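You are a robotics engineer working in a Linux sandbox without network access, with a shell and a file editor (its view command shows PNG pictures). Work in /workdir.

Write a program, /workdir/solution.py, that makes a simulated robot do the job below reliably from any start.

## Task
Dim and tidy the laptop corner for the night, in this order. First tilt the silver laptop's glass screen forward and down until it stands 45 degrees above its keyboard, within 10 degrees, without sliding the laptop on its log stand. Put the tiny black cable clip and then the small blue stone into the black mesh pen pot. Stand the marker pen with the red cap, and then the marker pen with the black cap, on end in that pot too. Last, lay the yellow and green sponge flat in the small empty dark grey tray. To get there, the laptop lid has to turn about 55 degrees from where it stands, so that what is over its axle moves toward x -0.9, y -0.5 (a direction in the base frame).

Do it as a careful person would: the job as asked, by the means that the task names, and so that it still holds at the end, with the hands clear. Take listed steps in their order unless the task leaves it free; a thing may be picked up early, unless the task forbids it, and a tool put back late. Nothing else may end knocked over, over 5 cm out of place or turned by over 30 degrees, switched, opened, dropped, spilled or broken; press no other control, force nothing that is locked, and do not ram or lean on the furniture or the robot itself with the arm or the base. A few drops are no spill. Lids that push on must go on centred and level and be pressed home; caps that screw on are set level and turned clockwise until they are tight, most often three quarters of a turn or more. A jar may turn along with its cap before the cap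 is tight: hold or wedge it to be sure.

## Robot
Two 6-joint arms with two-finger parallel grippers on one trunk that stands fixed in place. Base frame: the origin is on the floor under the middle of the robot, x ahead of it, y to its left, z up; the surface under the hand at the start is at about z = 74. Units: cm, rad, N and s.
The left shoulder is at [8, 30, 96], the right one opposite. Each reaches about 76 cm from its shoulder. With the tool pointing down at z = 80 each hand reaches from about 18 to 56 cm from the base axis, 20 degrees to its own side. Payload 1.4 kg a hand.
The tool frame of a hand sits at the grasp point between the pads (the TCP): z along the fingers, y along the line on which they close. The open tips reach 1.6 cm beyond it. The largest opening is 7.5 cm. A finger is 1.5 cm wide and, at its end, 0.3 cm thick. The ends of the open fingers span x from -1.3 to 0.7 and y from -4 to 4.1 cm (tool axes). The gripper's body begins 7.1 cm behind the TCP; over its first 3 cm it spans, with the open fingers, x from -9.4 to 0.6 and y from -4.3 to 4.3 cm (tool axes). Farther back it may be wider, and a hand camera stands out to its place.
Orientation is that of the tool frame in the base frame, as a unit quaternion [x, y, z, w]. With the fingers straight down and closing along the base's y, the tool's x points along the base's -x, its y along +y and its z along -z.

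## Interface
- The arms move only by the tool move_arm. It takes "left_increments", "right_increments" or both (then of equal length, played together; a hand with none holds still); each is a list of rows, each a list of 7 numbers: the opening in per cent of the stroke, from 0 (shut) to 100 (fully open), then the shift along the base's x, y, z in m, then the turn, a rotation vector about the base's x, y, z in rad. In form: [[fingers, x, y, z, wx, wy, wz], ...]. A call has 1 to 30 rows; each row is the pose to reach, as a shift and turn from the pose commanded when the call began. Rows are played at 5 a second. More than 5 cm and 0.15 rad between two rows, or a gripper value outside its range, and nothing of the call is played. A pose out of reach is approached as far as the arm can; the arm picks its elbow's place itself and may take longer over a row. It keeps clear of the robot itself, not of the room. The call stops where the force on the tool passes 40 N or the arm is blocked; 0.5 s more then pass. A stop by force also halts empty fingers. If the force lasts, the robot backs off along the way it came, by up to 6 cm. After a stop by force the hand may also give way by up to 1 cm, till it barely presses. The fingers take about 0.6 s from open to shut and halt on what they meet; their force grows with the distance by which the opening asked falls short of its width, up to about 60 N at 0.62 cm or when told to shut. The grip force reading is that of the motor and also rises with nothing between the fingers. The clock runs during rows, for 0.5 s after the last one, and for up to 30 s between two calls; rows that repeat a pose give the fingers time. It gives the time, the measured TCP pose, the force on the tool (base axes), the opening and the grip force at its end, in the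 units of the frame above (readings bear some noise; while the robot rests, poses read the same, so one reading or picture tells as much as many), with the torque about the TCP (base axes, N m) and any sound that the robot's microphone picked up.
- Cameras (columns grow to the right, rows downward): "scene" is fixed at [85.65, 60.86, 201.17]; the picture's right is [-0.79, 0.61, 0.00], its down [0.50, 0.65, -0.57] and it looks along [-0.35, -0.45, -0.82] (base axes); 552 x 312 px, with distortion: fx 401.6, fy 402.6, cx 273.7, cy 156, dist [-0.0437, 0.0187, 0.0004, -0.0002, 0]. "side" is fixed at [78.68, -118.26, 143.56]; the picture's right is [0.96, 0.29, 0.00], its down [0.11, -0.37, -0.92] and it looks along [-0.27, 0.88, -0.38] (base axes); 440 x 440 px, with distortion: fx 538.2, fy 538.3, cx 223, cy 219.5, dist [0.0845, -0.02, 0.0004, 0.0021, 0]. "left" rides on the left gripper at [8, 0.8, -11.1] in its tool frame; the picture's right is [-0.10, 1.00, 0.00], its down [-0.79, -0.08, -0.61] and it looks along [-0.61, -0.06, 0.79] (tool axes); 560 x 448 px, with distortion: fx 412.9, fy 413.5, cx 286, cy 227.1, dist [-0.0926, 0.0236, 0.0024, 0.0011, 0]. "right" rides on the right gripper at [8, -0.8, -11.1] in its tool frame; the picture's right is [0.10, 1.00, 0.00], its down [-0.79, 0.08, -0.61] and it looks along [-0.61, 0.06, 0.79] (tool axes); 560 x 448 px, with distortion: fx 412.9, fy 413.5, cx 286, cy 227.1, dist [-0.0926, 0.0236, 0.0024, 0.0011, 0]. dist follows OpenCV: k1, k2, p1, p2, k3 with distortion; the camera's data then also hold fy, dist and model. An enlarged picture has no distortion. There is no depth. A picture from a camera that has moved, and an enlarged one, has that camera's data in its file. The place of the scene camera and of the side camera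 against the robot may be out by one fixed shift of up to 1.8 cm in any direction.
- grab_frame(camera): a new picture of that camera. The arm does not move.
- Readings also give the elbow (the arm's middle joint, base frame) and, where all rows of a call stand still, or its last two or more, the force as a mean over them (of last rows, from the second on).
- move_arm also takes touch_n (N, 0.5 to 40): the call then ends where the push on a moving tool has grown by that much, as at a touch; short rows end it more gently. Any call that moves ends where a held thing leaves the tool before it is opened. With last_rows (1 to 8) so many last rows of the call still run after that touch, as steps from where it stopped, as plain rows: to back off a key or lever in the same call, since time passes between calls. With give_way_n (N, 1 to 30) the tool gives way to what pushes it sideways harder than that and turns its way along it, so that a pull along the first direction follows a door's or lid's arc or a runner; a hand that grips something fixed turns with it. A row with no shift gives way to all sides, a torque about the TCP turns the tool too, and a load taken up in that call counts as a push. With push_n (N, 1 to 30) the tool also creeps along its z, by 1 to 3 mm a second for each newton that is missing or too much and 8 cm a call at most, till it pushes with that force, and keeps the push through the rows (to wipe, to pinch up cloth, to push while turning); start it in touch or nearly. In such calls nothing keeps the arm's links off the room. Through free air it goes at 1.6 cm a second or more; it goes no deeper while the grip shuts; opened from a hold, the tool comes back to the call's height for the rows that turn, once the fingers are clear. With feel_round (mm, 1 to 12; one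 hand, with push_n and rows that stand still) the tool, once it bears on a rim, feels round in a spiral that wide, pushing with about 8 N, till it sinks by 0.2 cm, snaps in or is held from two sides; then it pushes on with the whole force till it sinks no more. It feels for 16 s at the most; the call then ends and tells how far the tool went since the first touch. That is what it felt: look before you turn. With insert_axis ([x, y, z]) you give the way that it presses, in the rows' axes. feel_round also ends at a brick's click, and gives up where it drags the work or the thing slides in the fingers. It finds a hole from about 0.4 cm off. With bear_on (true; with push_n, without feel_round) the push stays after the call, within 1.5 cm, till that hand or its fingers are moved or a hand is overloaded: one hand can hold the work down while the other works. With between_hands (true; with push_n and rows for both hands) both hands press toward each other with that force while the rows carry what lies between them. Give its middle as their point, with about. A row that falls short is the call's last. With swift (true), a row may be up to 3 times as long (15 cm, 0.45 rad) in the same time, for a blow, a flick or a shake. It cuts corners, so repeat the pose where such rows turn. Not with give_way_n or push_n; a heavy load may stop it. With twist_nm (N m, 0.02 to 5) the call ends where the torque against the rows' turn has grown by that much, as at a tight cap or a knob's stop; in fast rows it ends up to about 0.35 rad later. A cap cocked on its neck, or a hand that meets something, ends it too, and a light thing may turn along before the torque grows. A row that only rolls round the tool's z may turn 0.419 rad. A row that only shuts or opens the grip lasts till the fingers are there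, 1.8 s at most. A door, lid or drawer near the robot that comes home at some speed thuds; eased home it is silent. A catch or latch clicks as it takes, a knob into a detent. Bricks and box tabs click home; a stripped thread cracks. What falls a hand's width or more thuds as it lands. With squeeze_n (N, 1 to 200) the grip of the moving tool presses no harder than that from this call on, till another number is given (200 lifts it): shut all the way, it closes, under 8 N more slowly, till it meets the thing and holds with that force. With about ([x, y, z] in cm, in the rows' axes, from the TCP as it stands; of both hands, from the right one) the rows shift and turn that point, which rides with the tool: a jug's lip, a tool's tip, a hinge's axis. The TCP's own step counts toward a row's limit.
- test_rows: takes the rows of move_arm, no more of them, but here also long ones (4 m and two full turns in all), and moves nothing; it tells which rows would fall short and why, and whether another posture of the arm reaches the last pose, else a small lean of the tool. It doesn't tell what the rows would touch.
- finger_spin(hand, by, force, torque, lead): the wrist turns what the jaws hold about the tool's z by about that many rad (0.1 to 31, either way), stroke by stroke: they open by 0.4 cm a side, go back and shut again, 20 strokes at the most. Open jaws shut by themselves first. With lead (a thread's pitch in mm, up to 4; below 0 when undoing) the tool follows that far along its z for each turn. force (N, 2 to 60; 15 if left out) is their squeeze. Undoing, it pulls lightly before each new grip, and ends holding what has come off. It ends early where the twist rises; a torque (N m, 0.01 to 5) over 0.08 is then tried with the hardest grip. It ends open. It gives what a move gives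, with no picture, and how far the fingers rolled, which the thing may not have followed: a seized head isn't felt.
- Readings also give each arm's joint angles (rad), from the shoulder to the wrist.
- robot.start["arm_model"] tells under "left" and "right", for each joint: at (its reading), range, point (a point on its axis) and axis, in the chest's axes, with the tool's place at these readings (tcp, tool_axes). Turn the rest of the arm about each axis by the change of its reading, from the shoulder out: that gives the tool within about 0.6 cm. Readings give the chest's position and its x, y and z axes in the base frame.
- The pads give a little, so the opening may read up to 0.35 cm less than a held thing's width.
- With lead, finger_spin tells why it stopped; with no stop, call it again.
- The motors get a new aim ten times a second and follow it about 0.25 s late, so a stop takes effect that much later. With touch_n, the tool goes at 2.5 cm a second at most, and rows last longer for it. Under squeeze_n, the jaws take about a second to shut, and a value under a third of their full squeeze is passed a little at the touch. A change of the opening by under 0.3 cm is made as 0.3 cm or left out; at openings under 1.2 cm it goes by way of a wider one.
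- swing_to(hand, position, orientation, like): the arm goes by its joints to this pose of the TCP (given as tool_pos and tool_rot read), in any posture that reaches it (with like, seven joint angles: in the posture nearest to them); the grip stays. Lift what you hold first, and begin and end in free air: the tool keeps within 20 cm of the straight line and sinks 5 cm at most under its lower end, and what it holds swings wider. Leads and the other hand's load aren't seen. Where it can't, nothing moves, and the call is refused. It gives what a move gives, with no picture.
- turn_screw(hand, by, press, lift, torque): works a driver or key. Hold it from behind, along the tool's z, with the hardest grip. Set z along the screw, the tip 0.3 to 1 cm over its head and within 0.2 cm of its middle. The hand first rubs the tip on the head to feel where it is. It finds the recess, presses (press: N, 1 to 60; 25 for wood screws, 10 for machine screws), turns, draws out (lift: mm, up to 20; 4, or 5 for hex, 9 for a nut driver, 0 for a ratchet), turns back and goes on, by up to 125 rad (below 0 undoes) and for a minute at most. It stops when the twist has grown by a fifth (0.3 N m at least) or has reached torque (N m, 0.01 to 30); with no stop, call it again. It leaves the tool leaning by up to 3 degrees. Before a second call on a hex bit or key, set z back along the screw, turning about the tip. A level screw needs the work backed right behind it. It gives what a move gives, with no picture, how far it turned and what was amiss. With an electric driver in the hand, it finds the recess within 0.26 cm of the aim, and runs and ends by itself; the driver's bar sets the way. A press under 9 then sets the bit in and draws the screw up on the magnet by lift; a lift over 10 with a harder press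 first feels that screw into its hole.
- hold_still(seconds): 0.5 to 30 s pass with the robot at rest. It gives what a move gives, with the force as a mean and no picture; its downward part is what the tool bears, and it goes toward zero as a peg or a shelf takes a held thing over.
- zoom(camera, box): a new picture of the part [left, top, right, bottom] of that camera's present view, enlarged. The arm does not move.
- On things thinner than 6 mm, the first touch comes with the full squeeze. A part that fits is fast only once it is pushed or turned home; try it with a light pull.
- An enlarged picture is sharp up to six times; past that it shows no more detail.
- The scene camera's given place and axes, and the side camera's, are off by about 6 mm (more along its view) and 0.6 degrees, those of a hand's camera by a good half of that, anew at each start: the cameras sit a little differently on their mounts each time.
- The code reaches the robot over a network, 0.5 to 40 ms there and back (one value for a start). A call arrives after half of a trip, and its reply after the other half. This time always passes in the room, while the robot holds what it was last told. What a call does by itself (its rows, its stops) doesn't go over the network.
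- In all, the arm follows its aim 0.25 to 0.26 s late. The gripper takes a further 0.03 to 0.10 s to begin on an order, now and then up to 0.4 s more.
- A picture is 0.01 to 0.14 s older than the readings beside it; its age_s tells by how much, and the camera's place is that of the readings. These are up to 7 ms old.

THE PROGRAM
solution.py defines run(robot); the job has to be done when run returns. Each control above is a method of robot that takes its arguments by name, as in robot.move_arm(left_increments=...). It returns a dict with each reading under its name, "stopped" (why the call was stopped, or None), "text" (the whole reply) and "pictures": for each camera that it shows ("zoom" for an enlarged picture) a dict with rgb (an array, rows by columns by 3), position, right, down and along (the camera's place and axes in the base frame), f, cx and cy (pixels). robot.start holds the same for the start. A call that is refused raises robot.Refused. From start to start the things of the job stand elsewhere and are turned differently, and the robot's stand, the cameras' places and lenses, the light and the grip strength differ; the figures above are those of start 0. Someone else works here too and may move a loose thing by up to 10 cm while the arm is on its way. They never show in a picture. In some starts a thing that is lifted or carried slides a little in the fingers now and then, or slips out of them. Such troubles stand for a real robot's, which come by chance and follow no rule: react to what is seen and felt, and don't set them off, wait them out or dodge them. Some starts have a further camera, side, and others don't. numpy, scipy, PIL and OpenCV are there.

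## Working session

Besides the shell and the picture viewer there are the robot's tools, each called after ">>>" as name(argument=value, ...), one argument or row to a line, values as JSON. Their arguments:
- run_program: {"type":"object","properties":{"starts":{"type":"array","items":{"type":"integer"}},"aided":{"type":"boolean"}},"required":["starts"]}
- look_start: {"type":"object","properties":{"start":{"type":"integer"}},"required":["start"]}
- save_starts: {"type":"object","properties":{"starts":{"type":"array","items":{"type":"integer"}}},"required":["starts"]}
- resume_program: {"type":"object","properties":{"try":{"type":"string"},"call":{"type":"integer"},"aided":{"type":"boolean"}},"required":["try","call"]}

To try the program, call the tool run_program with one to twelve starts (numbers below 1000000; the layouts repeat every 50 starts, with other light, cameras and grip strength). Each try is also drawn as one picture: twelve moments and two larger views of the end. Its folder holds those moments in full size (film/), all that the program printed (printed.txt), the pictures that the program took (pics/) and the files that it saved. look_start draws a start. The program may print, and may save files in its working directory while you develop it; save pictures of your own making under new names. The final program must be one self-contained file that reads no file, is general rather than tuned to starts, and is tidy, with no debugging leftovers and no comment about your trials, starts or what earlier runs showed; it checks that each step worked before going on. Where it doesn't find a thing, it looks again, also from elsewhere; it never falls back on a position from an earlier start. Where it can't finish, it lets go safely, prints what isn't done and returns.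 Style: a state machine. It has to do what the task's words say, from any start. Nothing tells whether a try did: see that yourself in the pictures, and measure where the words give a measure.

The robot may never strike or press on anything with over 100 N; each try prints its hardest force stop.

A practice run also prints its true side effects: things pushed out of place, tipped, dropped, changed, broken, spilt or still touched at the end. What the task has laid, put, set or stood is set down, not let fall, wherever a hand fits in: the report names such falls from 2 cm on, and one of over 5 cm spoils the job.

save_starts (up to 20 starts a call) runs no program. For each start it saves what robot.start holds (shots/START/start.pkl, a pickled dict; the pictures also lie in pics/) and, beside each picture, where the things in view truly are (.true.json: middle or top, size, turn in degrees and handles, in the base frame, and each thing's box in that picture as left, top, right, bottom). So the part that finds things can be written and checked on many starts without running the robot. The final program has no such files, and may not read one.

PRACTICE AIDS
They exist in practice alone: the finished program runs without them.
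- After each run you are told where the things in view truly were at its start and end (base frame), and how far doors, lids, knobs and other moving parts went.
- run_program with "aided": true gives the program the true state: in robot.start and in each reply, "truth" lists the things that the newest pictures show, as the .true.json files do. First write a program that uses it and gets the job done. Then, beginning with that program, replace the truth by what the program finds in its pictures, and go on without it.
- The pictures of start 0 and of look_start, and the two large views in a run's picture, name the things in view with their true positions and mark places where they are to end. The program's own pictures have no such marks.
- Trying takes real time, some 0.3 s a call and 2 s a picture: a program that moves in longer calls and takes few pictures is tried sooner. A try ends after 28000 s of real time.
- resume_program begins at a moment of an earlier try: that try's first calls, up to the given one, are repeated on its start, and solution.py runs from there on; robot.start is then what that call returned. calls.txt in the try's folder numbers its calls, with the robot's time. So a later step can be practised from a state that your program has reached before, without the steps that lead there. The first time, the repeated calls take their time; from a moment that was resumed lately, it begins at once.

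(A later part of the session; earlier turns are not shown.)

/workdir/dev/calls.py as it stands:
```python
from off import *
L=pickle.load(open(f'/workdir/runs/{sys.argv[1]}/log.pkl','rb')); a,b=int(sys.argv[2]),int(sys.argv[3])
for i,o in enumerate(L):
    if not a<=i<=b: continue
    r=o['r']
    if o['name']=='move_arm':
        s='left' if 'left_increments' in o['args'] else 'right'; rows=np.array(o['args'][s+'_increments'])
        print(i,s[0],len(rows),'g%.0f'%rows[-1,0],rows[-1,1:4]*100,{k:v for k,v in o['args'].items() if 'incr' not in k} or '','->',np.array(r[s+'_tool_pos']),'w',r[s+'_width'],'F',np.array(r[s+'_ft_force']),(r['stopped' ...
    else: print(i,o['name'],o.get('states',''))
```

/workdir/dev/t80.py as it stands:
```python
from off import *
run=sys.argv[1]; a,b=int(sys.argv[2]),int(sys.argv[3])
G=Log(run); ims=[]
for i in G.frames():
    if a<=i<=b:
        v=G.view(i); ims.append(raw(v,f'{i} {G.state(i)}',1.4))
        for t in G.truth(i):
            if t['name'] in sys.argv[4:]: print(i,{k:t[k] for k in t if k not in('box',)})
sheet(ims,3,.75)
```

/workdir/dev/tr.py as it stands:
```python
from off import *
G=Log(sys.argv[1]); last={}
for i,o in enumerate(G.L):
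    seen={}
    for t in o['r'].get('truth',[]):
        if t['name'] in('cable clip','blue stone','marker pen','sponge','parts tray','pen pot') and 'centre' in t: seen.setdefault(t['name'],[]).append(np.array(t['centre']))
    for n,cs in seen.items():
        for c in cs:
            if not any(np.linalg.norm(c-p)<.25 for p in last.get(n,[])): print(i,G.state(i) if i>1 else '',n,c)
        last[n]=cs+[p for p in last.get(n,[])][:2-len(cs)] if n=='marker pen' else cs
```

>>> run_program(
  starts=[68,73,57,69,60,120],
  aided=true,
)

```text
start 68: the program ran to its end; ended at 517 s after 186 calls; force stops 0; side effects: none; picture: runs/044_start68/film.png
truly, at the start (base frame, cm): laptop lid middle [59.0, 27.9, 95.8], turned to 100.1 degrees (shut 0.0, open 125.0); cable clip middle [43.0, -28.1, 75.1], turned -4.0 degrees; pen pot middle [57.0, -7.0, 78.9], turned -90.0 degrees; blue stone middle [30.4, -3.4, 75.2], turned 129.0 degrees; marker pen middle [32.0, -28.9, 74.9], turned -13.0 degrees; pen pot top [57.0, -7.0, 74.4], turned -90.0 degrees; marker pen middle [43.6, -17.5, 74.9], turned 61.0 degrees; sponge middle [32.5, -15.9, 75.6]; parts tray top [56.5, -19.9, 74.3], turned -94.0 degrees; laptop function key middle [40.8, 30.1, 84.2], slid to -0.0 (shut 0.0, open 0.2); laptop control key middle [39.7, 32.0, 84.2], slid to -0.0 (shut 0.0, open 0.2); laptop shift key middle [42.1, 32.1, 84.2], slid to -0.0 (shut 0.0, open 0.2); laptop alt key middle [41.9, 28.2, 84.2], slid to -0.0 (shut 0.0, open 0.2); laptop z key middle [43.8, 29.3, 84.2], slid to -0.0 (shut 0.0, open 0.2); laptop a key middle [44.6, 32.3, 84.2], slid to -0.0 (shut 0.0, open 0.2); laptop caps key middle [43.5, 34.2, 84.2], slid to -0.0 (shut 0.0, open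 0.2)
truly, at the end (base frame, cm): laptop lid middle [50.7, 23.2, 93.1], turned to 47.9 degrees (shut 0.0, open 125.0); cable clip middle [59.6, -6.1, 75.5], turned 14.0 degrees; pen pot middle [57.4, -6.9, 78.9], turned -90.0 degrees; blue stone middle [55.7, -7.8, 75.6], turned -30.0 degrees; marker pen middle [57.7, -5.4, 81.1], turned 84.0 degrees; pen pot top [57.4, -6.9, 74.4], turned -90.0 degrees; marker pen middle [58.3, -8.6, 81.1], turned 61.0 degrees; sponge middle [55.9, -19.8, 76.0]; parts tray top [56.5, -19.9, 74.3], turned -94.0 degrees; computer mouse middle [41.5, -53.1, 76.1], turned -92.0 degrees; computer mouse scroll wheel middle [44.2, -52.9, 76.7], turned to -0.0 degrees (shut 0.0, open 360.0); charging pad middle [51.2, -45.0, 74.5], turned -90.0 degrees; laptop middle [47.9, 19.5, 83.5], turned -60.0 degrees; log laptop stand middle [47.1, 19.9, 78.4], turned -60.0 degrees; parts tray middle [56.5, -19.9, 74.8], turned -94.0 degrees; laptop u key middle [53.0, 21.9, 84.2], slid to -0.0 (shut 0.0, open 0.2)
truly, parts that move: laptop lid turns from 0 (shut) to 125 (open) degrees: 100.1 at the start, 47.9 to 100.1 on the way, 47.9 at the end; laptop function key slides from 0 (shut) to 2 (open) mm: -0 at the start, -0 to -0 on the way, -0 at the end; laptop control key slides from 0 (shut) to 2 (open) mm: -0 at the start, -0 to -0 on the way, -0 at the end; laptop shift key slides from 0 (shut) to 2 (open) mm: -0 at the start, -0 to -0 on the way, -0 at the end; laptop alt key slides from 0 (shut) to 2 (open) mm: -0 at the start, -0 to -0 on the way, -0 at the end; laptop z key slides from 0 (shut) to 2 (open) mm: -0 at the start, -0 to -0 on the way, -0 at the end; laptop a key slides from 0 (shut) to 2 (open) mm: -0 at the start, -0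 to -0 on the way, -0 at the end; laptop caps key slides from 0 (shut) to 2 (open) mm: -0 at the start, -0 to -0 on the way, -0 at the end
{'OPENBLAS_NUM_THREADS': '1', 'OMP_NUM_THREADS': '1'} 2
Setback in GRASP: the fingers did not get round the marker with the black cap
cpu 136 calls 187 MB 432

start 73: the program ran to its end; ended at 501 s after 185 calls; force stops 0; side effects: none; picture: runs/044_start73/film.png
truly, at the start (base frame, cm): laptop lid middle [64.0, 32.9, 95.8], turned to 100.1 degrees (shut 0.0, open 125.0); cable clip middle [44.7, -26.3, 75.1], turned -150.0 degrees; pen pot middle [61.1, -5.1, 78.9], turned 1.0 degrees; blue stone middle [33.5, 1.8, 75.2], turned -114.0 degrees; marker pen middle [46.8, -18.8, 74.9], turned -168.0 degrees; pen pot top [61.1, -5.1, 74.4], turned 1.0 degrees; marker pen middle [53.3, -8.2, 74.9], turned 87.0 degrees; sponge middle [41.0, -7.3, 75.6]; parts tray top [61.0, -17.0, 74.3], turned -90.0 degrees; laptop control key middle [44.7, 37.0, 84.2], slid to -0.0 (shut 0.0, open 0.2); laptop shift key middle [47.1, 37.1, 84.2], slid to -0.0 (shut 0.0, open 0.2); laptop function key middle [45.8, 35.1, 84.2], slid to -0.0 (shut 0.0, open 0.2); computer mouse middle [46.5, -48.1, 76.1], turned -92.0 degrees; computer mouse scroll wheel middle [49.2, -47.9, 76.7], turned to -0.0 degrees (shut 0.0, open 360.0); charging pad middle [56.2, -40.0, 74.5], turned -90.0 degrees; laptop alt key middle [46.9, 33.2, 84.2], slid to -0.0 (shut 0.0, open 0.2)
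truly, at the end (base frame, cm): laptop lid middle [55.1, 27.8, 92.4], turned to 43.0 degrees (shut 0.0, open 125.0); cable clip middle [62.5, -6.8, 75.1], turned 22.0 degrees; pen pot middle [61.2, -4.7, 78.9], turned 2.0 degrees; blue stone middle [60.4, -2.9, 75.8], turned -153.0 degrees; marker pen middle [63.2, -4.6, 81.2], turned -173.0 degrees; pen pot top [61.2, -4.7, 74.4], turned 2.0 degrees; marker pen middle [59.7, -5.5, 81.1], turned 22.0 degrees; sponge middle [61.2, -16.7, 76.0]; parts tray top [61.0, -17.0, 74.3], turned -90.0 degrees; computer mouse middle [46.5, -48.1, 76.1], turned -92.0 degrees; computer mouse scroll wheel middle [49.2, -47.9, 76.7], turned to -0.0 degrees (shut 0.0, open 360.0); charging pad middle [56.2, -40.0, 74.5], turned -90.0 degrees; laptop middle [52.9, 24.5, 83.5], turned -60.0 degrees; log laptop stand middle [52.1, 24.9, 78.4], turned -60.0 degrees
truly, parts that move: laptop lid turns from 0 (shut) to 125 (open) degrees: 100.1 at the start, 43 to 100.1 on the way, 43 at the end; laptop control key slides from 0 (shut) to 2 (open) mm: -0 at the start, -0 to -0 on the way, -0 at the end; laptop shift key slides from 0 (shut) to 2 (open) mm: -0 at the start, -0 to -0 on the way, -0 at the end; laptop function key slides from 0 (shut) to 2 (open) mm: -0 at the start, -0 to -0 on the way, -0 at the end; computer mouse scroll wheel turns from 0 (shut) to 360 (open) degrees: -0 at the start, -0 to -0 on the way, -0 at the end; laptop alt key slides from 0 (shut) to 2 (open) mm: -0 at the start, -0 to -0 on the way, -0 at the end; laptop z key slides from 0 (shut) to 2 (open) mm: -0 at the start, -0 to -0 on the way, -0 at the end; laptop x key slides from 0 (shut) to 2 (open) mm: -0 at the start, -0 to -0 on the way, -0 at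 the end
{'OPENBLAS_NUM_THREADS': '1', 'OMP_NUM_THREADS': '1'} 2
cpu 122 calls 186 MB 430

start 57: the program ran to its end; ended at 508 s after 179 calls; force stops 0; side effects: none; picture: runs/044_start57/film.png
truly, at the start (base frame, cm): laptop lid middle [59.0, 27.9, 95.8], turned to 100.1 degrees (shut 0.0, open 125.0); cable clip middle [37.5, -21.6, 75.1], turned -23.0 degrees; pen pot middle [56.2, -16.1, 78.9], turned 55.0 degrees; blue stone middle [32.2, -4.9, 75.2], turned 150.0 degrees; marker pen middle [31.5, -30.2, 74.9], turned -137.0 degrees; pen pot top [56.2, -16.1, 74.4], turned 55.0 degrees; marker pen middle [43.9, -8.2, 74.9], turned 90.0 degrees; sponge middle [35.6, -12.8, 75.6]; parts tray top [51.0, -30.4, 74.3], turned 101.0 degrees; laptop function key middle [40.8, 30.1, 84.2], slid to -0.0 (shut 0.0, open 0.2); laptop control key middle [39.7, 32.0, 84.2], slid to -0.0 (shut 0.0, open 0.2); laptop alt key middle [41.9, 28.2, 84.2], slid to -0.0 (shut 0.0, open 0.2); laptop shift key middle [42.1, 32.1, 84.2], slid to -0.0 (shut 0.0, open 0.2); laptop z key middle [43.8, 29.3, 84.2], slid to -0.0 (shut 0.0, open 0.2); laptop a key middle [44.6, 32.3, 84.2], slid to -0.0 (shut 0.0, open 0.2); laptop caps key middle [43.5, 34.2, 84.2], slid to -0.0 (shut 0.0, open 0.2)
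truly, at the end (base frame, cm): laptop lid middle [50.5, 23.0, 92.8], turned to 46.1 degrees (shut 0.0, open 125.0); cable clip middle [59.0, -14.6, 75.5], turned -42.0 degrees; pen pot middle [57.0, -16.3, 78.9], turned 57.0 degrees; blue stone middle [55.7, -17.6, 75.8], turned -73.0 degrees; marker pen middle [57.6, -16.5, 81.1], turned 10.0 degrees; pen pot top [57.0, -16.3, 74.4], turned 57.0 degrees; marker pen middle [55.7, -14.8, 81.1], turned -9.0 degrees; sponge middle [50.7, -30.3, 76.0]; parts tray top [51.0, -30.4, 74.3], turned 100.0 degrees; computer mouse middle [41.5, -53.1, 76.1], turned -92.0 degrees; computer mouse scroll wheel middle [44.2, -52.9, 76.7], turned to -0.0 degrees (shut 0.0, open 360.0); parts tray middle [51.0, -30.4, 74.8], turned 100.0 degrees; charging pad middle [51.2, -45.0, 74.5], turned -90.0 degrees; laptop middle [47.9, 19.5, 83.5], turned -60.0 degrees; log laptop stand middle [47.1, 19.9, 78.4], turned -60.0 degrees; midi keyboard tenor d key middle [67.6, -30.8, 79.4], turned to -0.0 degrees (shut 0.0, open 3.0)
truly, parts that move: laptop lid turns from 0 (shut) to 125 (open) degrees: 100.1 at the start, 46.1 to 100.1 on the way, 46.1 at the end; laptop function key slides from 0 (shut) to 2 (open) mm: -0 at the start, -0 to -0 on the way, -0 at the end; laptop control key slides from 0 (shut) to 2 (open) mm: -0 at the start, -0 to -0 on the way, -0 at the end; laptop alt key slides from 0 (shut) to 2 (open) mm: -0 at the start, -0 to -0 on the way, -0 at the end; laptop shift key slides from 0 (shut) to 2 (open) mm: -0 at the start, -0 to -0 on the way, -0 at the end; laptop z key slides from 0 (shut) to 2 (open) mm: -0 at the start, -0 to -0 on the way, -0 at the end; laptop a key slides from 0 (shut) to 2 (open) mm: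 -0 at the start, -0 to -0 on the way, -0 at the end; laptop caps key slides from 0 (shut) to 2 (open) mm: -0 at the start, -0 to -0 on the way, -0 at the end
{'OPENBLAS_NUM_THREADS': '1', 'OMP_NUM_THREADS': '1'} 2
cpu 133 calls 180 MB 432

start 69: the program ran to its end; ended at 525 s after 195 calls; force stops 0; side effects: none; picture: runs/044_start69/film.png
truly, at the start (base frame, cm): laptop lid middle [64.0, 33.0, 95.8], turned to 100.1 degrees (shut 0.0, open 125.0); cable clip middle [45.1, -5.5, 75.1], turned -150.0 degrees; pen pot middle [62.0, -2.0, 78.9], turned -90.0 degrees; blue stone middle [44.9, -0.1, 75.2], turned -142.0 degrees; marker pen middle [42.4, -19.6, 74.9], turned -40.0 degrees; pen pot top [62.0, -2.0, 74.4], turned -90.0 degrees; marker pen middle [51.0, -5.0, 74.9], turned -90.0 degrees; sponge middle [34.7, -1.6, 75.6]; parts tray top [62.1, -19.4, 74.3], turned 90.0 degrees; laptop control key middle [44.7, 37.0, 84.2], slid to -0.0 (shut 0.0, open 0.2); laptop caps key middle [48.5, 39.2, 84.2], slid to -0.0 (shut 0.0, open 0.2); computer mouse middle [46.5, -48.1, 76.1], turned -92.0 degrees; computer mouse scroll wheel middle [49.2, -47.9, 76.7], turned to -0.0 degrees (shut 0.0, open 360.0); laptop shift key middle [47.1, 37.1, 84.2], slid to -0.0 (shut 0.0, open 0.2); laptop tab key middle [50.3, 40.2, 84.2], slid to -0.0 (shut 0.0, open 0.2); charging pad middle [56.2, -40.0, 74.5], turned -90.0 degrees
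truly, at the end (base frame, cm): laptop lid middle [55.5, 28.0, 92.8], turned to 45.9 degrees (shut 0.0, open 125.0); cable clip middle [62.9, -2.4, 75.2], turned -123.0 degrees; pen pot middle [62.0, -1.8, 78.9], turned -90.0 degrees; blue stone middle [63.2, -3.1, 77.2], turned 153.0 degrees; marker pen middle [62.8, 0.2, 81.2], turned 70.0 degrees; pen pot top [62.0, -1.8, 74.4], turned -90.0 degrees; marker pen middle [60.7, -2.1, 81.1], turned 31.0 degrees; sponge middle [62.3, -19.3, 76.0]; parts tray top [62.1, -19.4, 74.3], turned 90.0 degrees; laptop function key middle [45.8, 35.1, 84.2], slid to -0.0 (shut 0.0, open 0.2); laptop shift key middle [47.1, 37.1, 84.2], slid to -0.0 (shut 0.0, open 0.2); laptop alt key middle [46.9, 33.2, 84.2], slid to -0.0 (shut 0.0, open 0.2); laptop tab key middle [50.3, 40.2, 84.2], slid to -0.0 (shut 0.0, open 0.2); computer mouse middle [46.5, -48.1, 76.1], turned -92.0 degrees; computer mouse scroll wheel middle [49.2, -47.9, 76.7], turned to -0.0 degrees (shut 0.0, open 360.0); laptop s key middle [50.6, 35.4, 84.2], slid to -0.0 (shut 0.0, open 0.2)
truly, parts that move: laptop lid turns from 0 (shut) to 125 (open) degrees: 100.1 at the start, 45.9 to 100.1 on the way, 45.9 at the end; laptop control key slides from 0 (shut) to 2 (open) mm: -0 at the start, -0 to -0 on the way, -0 at the end; laptop caps key slides from 0 (shut) to 2 (open) mm: -0 at the start, -0 to -0 on the way, -0 at the end; computer mouse scroll wheel turns from 0 (shut) to 360 (open) degrees: -0 at the start, -0 to -0 on the way, -0 at the end; laptop shift key slides from 0 (shut) to 2 (open) mm: -0 at the start, -0 to -0 on the way, -0 at the end; laptop tab key slides from 0 (shut) to 2 (open) mm: -0 at the start, -0 to -0 on the way, -0 at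 the end; laptop function key slides from 0 (shut) to 2 (open) mm: -0 at the start, -0 to -0 on the way, -0 at the end; laptop a key slides from 0 (shut) to 2 (open) mm: -0 at the start, -0 to -0 on the way, -0 at the end
{'OPENBLAS_NUM_THREADS': '1', 'OMP_NUM_THREADS': '1'} 2
Setback in APPROACH: the blue stone is not where it was
cpu 133 calls 196 MB 445

start 60: the program ran to its end; ended at 523 s after 175 calls; force stops 0; side effects: none; picture: runs/044_start60/film.png
truly, at the start (base frame, cm): laptop lid middle [54.0, 27.9, 95.8], turned to 100.1 degrees (shut 0.0, open 125.0); cable clip middle [31.3, -25.9, 75.1], turned 78.0 degrees; pen pot middle [52.0, -7.0, 78.9], turned -90.0 degrees; blue stone middle [33.2, -5.6, 75.2], turned 67.0 degrees; marker pen middle [36.9, -30.3, 74.9], turned -84.0 degrees; pen pot top [52.0, -7.0, 74.4], turned -90.0 degrees; marker pen middle [40.5, -11.8, 74.9], turned 62.0 degrees; sponge middle [29.2, -15.6, 75.6]; parts tray top [48.2, -28.5, 74.3], turned 95.0 degrees; laptop control key middle [34.7, 32.0, 84.2], slid to -0.0 (shut 0.0, open 0.2); laptop function key middle [35.8, 30.1, 84.2], slid to -0.0 (shut 0.0, open 0.2); laptop alt key middle [36.9, 28.2, 84.2], slid to -0.0 (shut 0.0, open 0.2); laptop shift key middle [37.1, 32.1, 84.2], slid to -0.0 (shut 0.0, open 0.2); laptop z key middle [38.8, 29.3, 84.2], slid to -0.0 (shut 0.0, open 0.2); laptop caps key middle [38.5, 34.2, 84.2], slid to -0.0 (shut 0.0, open 0.2); laptop a key middle [39.6, 32.3, 84.2], slid to -0.0 (shut 0.0, open 0.2)
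truly, at the end (base frame, cm): laptop lid middle [45.6, 23.1, 92.9], turned to 46.5 degrees (shut 0.0, open 125.0); cable clip middle [50.9, -9.7, 75.5], turned -29.0 degrees; pen pot middle [52.4, -7.6, 78.9], turned -93.0 degrees; blue stone middle [53.4, -8.9, 75.8], turned 123.0 degrees; marker pen middle [53.4, -5.3, 81.2], turned -130.0 degrees; pen pot top [52.4, -7.6, 74.4], turned -93.0 degrees; marker pen middle [51.6, -5.8, 81.1], turned 67.0 degrees; sponge middle [48.2, -28.4, 76.0]; parts tray top [48.2, -28.5, 74.3], turned 95.0 degrees; laptop shift key middle [37.1, 32.1, 84.2], slid to -0.0 (shut 0.0, open 0.2); laptop alt key middle [36.9, 28.2, 84.2], slid to -0.0 (shut 0.0, open 0.2); computer mouse middle [36.5, -53.1, 76.1], turned -92.0 degrees; computer mouse scroll wheel middle [39.2, -52.9, 76.7], turned to -0.0 degrees (shut 0.0, open 360.0); laptop d key middle [41.7, 28.5, 84.2], slid to -0.0 (shut 0.0, open 0.2); laptop e key middle [43.6, 29.5, 84.2], slid to -0.0 (shut 0.0, open 0.2); charging pad middle [46.2, -45.0, 74.5], turned -90.0 degrees
truly, parts that move: laptop lid turns from 0 (shut) to 125 (open) degrees: 100.1 at the start, 46.5 to 100.1 on the way, 46.5 at the end; laptop control key slides from 0 (shut) to 2 (open) mm: -0 at the start, -0 to -0 on the way, -0 at the end; laptop function key slides from 0 (shut) to 2 (open) mm: -0 at the start, -0 to -0 on the way, -0 at the end; laptop alt key slides from 0 (shut) to 2 (open) mm: -0 at the start, -0 to -0 on the way, -0 at the end; laptop shift key slides from 0 (shut) to 2 (open) mm: -0 at the start, -0 to -0 on the way, -0 at the end; laptop z key slides from 0 (shut) to 2 (open) mm: -0 at the start, -0 to -0 on the way, -0 at the end; laptop caps key slides from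 0 (shut) to 2 (open) mm: -0 at the start, -0 to -0 on the way, -0 at the end; laptop a key slides from 0 (shut) to 2 (open) mm: -0 at the start, -0 to -0 on the way, -0 at the end
{'OPENBLAS_NUM_THREADS': '1', 'OMP_NUM_THREADS': '1'} 2
cpu 146 calls 176 MB 432

start 120: the program ran to its end; ended at 580 s after 198 calls; force stops 0; side effects: none; picture: runs/044_start120/film.png
truly, at the start (base frame, cm): laptop lid middle [59.0, 27.9, 95.8], turned to 100.1 degrees (shut 0.0, open 125.0); cable clip middle [31.3, -28.4, 75.1], turned 7.0 degrees; pen pot middle [57.0, -7.0, 78.9], turned -90.0 degrees; blue stone middle [30.3, -4.1, 75.2], turned 117.0 degrees; marker pen middle [41.1, -35.3, 74.9], turned 91.0 degrees; pen pot top [57.0, -7.0, 74.4], turned -90.0 degrees; marker pen middle [44.9, -8.8, 74.9], turned -170.0 degrees; sponge middle [40.6, -20.0, 75.6]; parts tray top [54.6, -24.3, 74.3], turned 7.0 degrees; laptop function key middle [40.8, 30.1, 84.2], slid to -0.0 (shut 0.0, open 0.2); laptop control key middle [39.7, 32.0, 84.2], slid to -0.0 (shut 0.0, open 0.2); laptop alt key middle [41.9, 28.2, 84.2], slid to -0.0 (shut 0.0, open 0.2); laptop shift key middle [42.1, 32.1, 84.2], slid to -0.0 (shut 0.0, open 0.2); laptop z key middle [43.8, 29.3, 84.2], slid to -0.0 (shut 0.0, open 0.2); laptop a key middle [44.6, 32.3, 84.2], slid to -0.0 (shut 0.0, open 0.2); laptop x key middle [44.9, 27.4, 84.2], slid to -0.0 (shut 0.0, open 0.2)
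truly, at the end (base frame, cm): laptop lid middle [50.7, 23.2, 93.1], turned to 47.9 degrees (shut 0.0, open 125.0); cable clip middle [55.0, -6.1, 75.2], turned -21.0 degrees; pen pot middle [57.0, -7.1, 78.9], turned -91.0 degrees; blue stone middle [56.5, -8.8, 75.6], turned 102.0 degrees; marker pen middle [58.2, -5.2, 81.2], turned 80.0 degrees; pen pot top [57.0, -7.1, 74.4], turned -91.0 degrees; marker pen middle [58.4, -7.6, 81.1], turned 40.0 degrees; sponge middle [54.1, -24.5, 76.0]; parts tray top [54.6, -24.3, 74.3], turned 7.0 degrees; laptop shift key middle [42.1, 32.1, 84.2], slid to -0.0 (shut 0.0, open 0.2); computer mouse middle [41.5, -53.1, 76.1], turned -92.0 degrees; computer mouse scroll wheel middle [44.2, -52.9, 76.7], turned to -0.0 degrees (shut 0.0, open 360.0); charging pad middle [51.2, -45.0, 74.5], turned -90.0 degrees; laptop space key middle [45.7, 21.6, 84.2], slid to -0.0 (shut 0.0, open 0.2); parts tray middle [54.6, -24.3, 74.8], turned 7.0 degrees; laptop b key middle [48.2, 21.7, 84.2], slid to -0.0 (shut 0.0, open 0.2)
truly, parts that move: laptop lid turns from 0 (shut) to 125 (open) degrees: 100.1 at the start, 47.9 to 100.1 on the way, 47.9 at the end; laptop function key slides from 0 (shut) to 2 (open) mm: -0 at the start, -0 to -0 on the way, -0 at the end; laptop control key slides from 0 (shut) to 2 (open) mm: -0 at the start, -0 to -0 on the way, -0 at the end; laptop alt key slides from 0 (shut) to 2 (open) mm: -0 at the start, -0 to -0 on the way, -0 at the end; laptop shift key slides from 0 (shut) to 2 (open) mm: -0 at the start, -0 to -0 on the way, -0 at the end; laptop z key slides from 0 (shut) to 2 (open) mm: -0 at the start, -0 to -0 on the way, -0 at the end; laptop a key slides from 0 (shut) to 2 (open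) mm: -0 at the start, -0 to -0 on the way, -0 at the end; laptop x key slides from 0 (shut) to 2 (open) mm: -0 at the start, -0 to -0 on the way, -0 at the end
{'OPENBLAS_NUM_THREADS': '1', 'OMP_NUM_THREADS': '1'} 2
cpu 154 calls 199 MB 430
```

```bash
cd /workdir/dev; grep -o '\[[0-9]* t[0-9]*\] grasp Setback.*' ../runs/044_start68/trace.txt; grep -n -B1 -A1 Setback ../runs/044_start68/trace.txt | cut -c1-300; grep -n -A1 Setback ../runs/044_start69/trace.txt | cut -c1-300; python3 tr.py 044_start69 | cut -c1-200 | sed -n 1,24p
```

```text
[117 t343] grasp Setback in GRASP: the fingers did not get round the marker with the black cap
10-Done: stand the marker with the red cap in the pot.
11:[113 t327] approach [117 t343] grasp Setback in GRASP: the fingers did not get round the marker with the black cap
12-[124 t356] recover [125 t360] approach [129 t372] grasp [134 t384] aim lying [-1.5 -1. ] [1.75 0.5 ] [1.4  1.06] standing red 0.73 [ 0.3   1.69  0.8   0.16  1.42 13.44]
4:[61 t174] approach Setback in APPROACH: the blue stone is not where it was
5-[65 t185] recover [65 t185] search [69 t194] approach [73 t206] grasp [79 t220] aim [81 t224] put_in [89 t242] check_pot lying [ 1.75 -0.75] [-1.5   0.25] [3.12 1.74] Done: put the blue stone into the pot.
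0  cable clip [45.1 -5.5 75.1]
0  pen pot [62.  -2.  78.9]
0  blue stone [44.9 -0.1 75.2]
0  marker pen [ 42.4 -19.6  74.9]
0  marker pen [51.  -5.  74.9]
0  sponge [34.7 -1.6 75.6]
1  parts tray [ 62.1 -19.4  74.8]
47 grasp cable clip [45.  -5.5 80.6]
48 aim cable clip [ 55.8 -10.6  89.6]
50 put_in cable clip [62.5 -2.  86.9]
52 put_in cable clip [62.7 -1.7 85.9]
53 put_in cable clip [62.9 -1.5 84.8]
54 put_in cable clip [62.8 -1.5 82.2]
55 put_in cable clip [62.8 -0.1 75.2]
64 approach blue stone [42.8 -4.9 75.2]
79 grasp blue stone [42.8 -5.1 80.9]
80 aim blue stone [ 54.7 -11.2  89. ]
82 put_in blue stone [62.3 -2.  87.7]
84 put_in blue stone [62.3 -1.8 85.8]
85 put_in blue stone [62.3 -1.7 84.7]
86 put_in blue stone [62.4 -1.7 82.8]
87 put_in cable clip [63.1 -2.3 75.2]
87 put_in blue stone [63.3 -3.1 77.2]
104 grasp marker pen [ 42.7 -19.8  80.4]
```

```bash
cd /workdir/dev && python3 calls.py 044_start68 113 134 | cut -c1-200; python3 tr.py 044_start68 | awk '$1>=110 && $1<=134' | cut -c1-200; python3 t80.py 044_start68 113 130 | cut -c1-250
```

```text
113 grab_frame ['approach']
114 r 16 g47 [ -4.18 -13.05 -11.54]  -> [ 40.19 -18.95  84.06] w 3.5 F [2.8 1.8 0. ]  
115 grab_frame 
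116 r 8 g47 [ 5.07  5.9  -2.64]  -> [ 45.16 -13.23  81.92] w 3.5 F [-3.6 -3.6  0.4]  
117 grab_frame ['grasp']
118 r 6 g47 [ 0.56  0.14 -2.02] {'touch_n': 18.0} -> [ 45.66 -13.    79.84] w 3.5 F [-1.8 -1.7  0.7]  
119 r 6 g47 [-0.71 -0.34 -2.12] {'touch_n': 18.0} -> [ 45.18 -13.32  77.89] w 3.5 F [0.1 0.2 1.5]  
120 r 6 g47 [ 0.14  0.43 -2.  ] {'touch_n': 18.0} -> [ 45.07 -13.18  75.91] w 3.5 F [-3.6 -3.1  2.2]  
121 r 5 g47 [ 0.68 -0.14  0.41] {'touch_n': 18.0} -> [ 45.16 -13.28  75.93] w 3.5 F [-0.4  1.   2.8]  
122 r 5 g47 [0.14 0.65 0.1 ] {'touch_n': 18.0} -> [ 45.15 -13.15  75.96] w 3.5 F [2.  1.1 1.1]  
123 r 5 g47 [ 0.63  0.05 -0.09] {'touch_n': 18.0} -> [ 46.21 -12.64  76.  ] w 3.5 F [-2.6 -1.6  0.7]  
124 r 5 g47 [-0.15 -0.23  0.33]  -> [ 46.23 -12.66  76.16] w 3.46 F [-2.5 -2.3  0.1]  ['recover']
125 r 14 g47 [-7.25 -4.11  6.11]  -> [ 39.16 -16.61  81.77] w 3.5 F [ 3.2  0.7 -1.6]  ['approach']
126 r 6 g47 [ 1.37 -2.16  2.3 ]  -> [ 40.11 -18.77  83.99] w 3.5 F [-0.2  1.1 -2.2]  
127 grab_frame 
128 r 8 g47 [ 5.1   5.69 -2.96]  -> [ 45.71 -13.27  81.79] w 3.5 F [-4.2 -4.1  1.2]  
129 grab_frame ['grasp']
130 r 6 g47 [-0.45  0.12 -2.2 ] {'touch_n': 18.0} -> [ 45.31 -13.2   79.81] w 3.5 F [-1.8 -1.7  2. ]  
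131 r 6 g47 [ 0.03  0.28 -1.74] {'touch_n': 18.0} -> [ 45.49 -12.89  78.15] w 3.5 F [-1.1 -1.7  0.9]  
132 r 6 g47 [ 0.05 -0.45 -2.24] {'touch_n': 18.0} -> [ 45.53 -12.95  75.98] w 3.5 F [-0.1  0.4  1.9]  
133 r 4 g0 [0. 0. 0.] {'squeeze_n': 25} -> [ 45.44 -12.93  75.86] w 1.96 F [1.3 0.4 2.7]  
134 r 10 g0 [0.34 0.1  7.23]  -> [ 45.1  -13.28  81.59] w 1.96 F [-0.1  0.7 -2.1]  ['aim']
133 grasp marker pen [ 43.3 -17.4  74.9]
134 grasp marker pen [ 42.9 -17.7  80.6]
```

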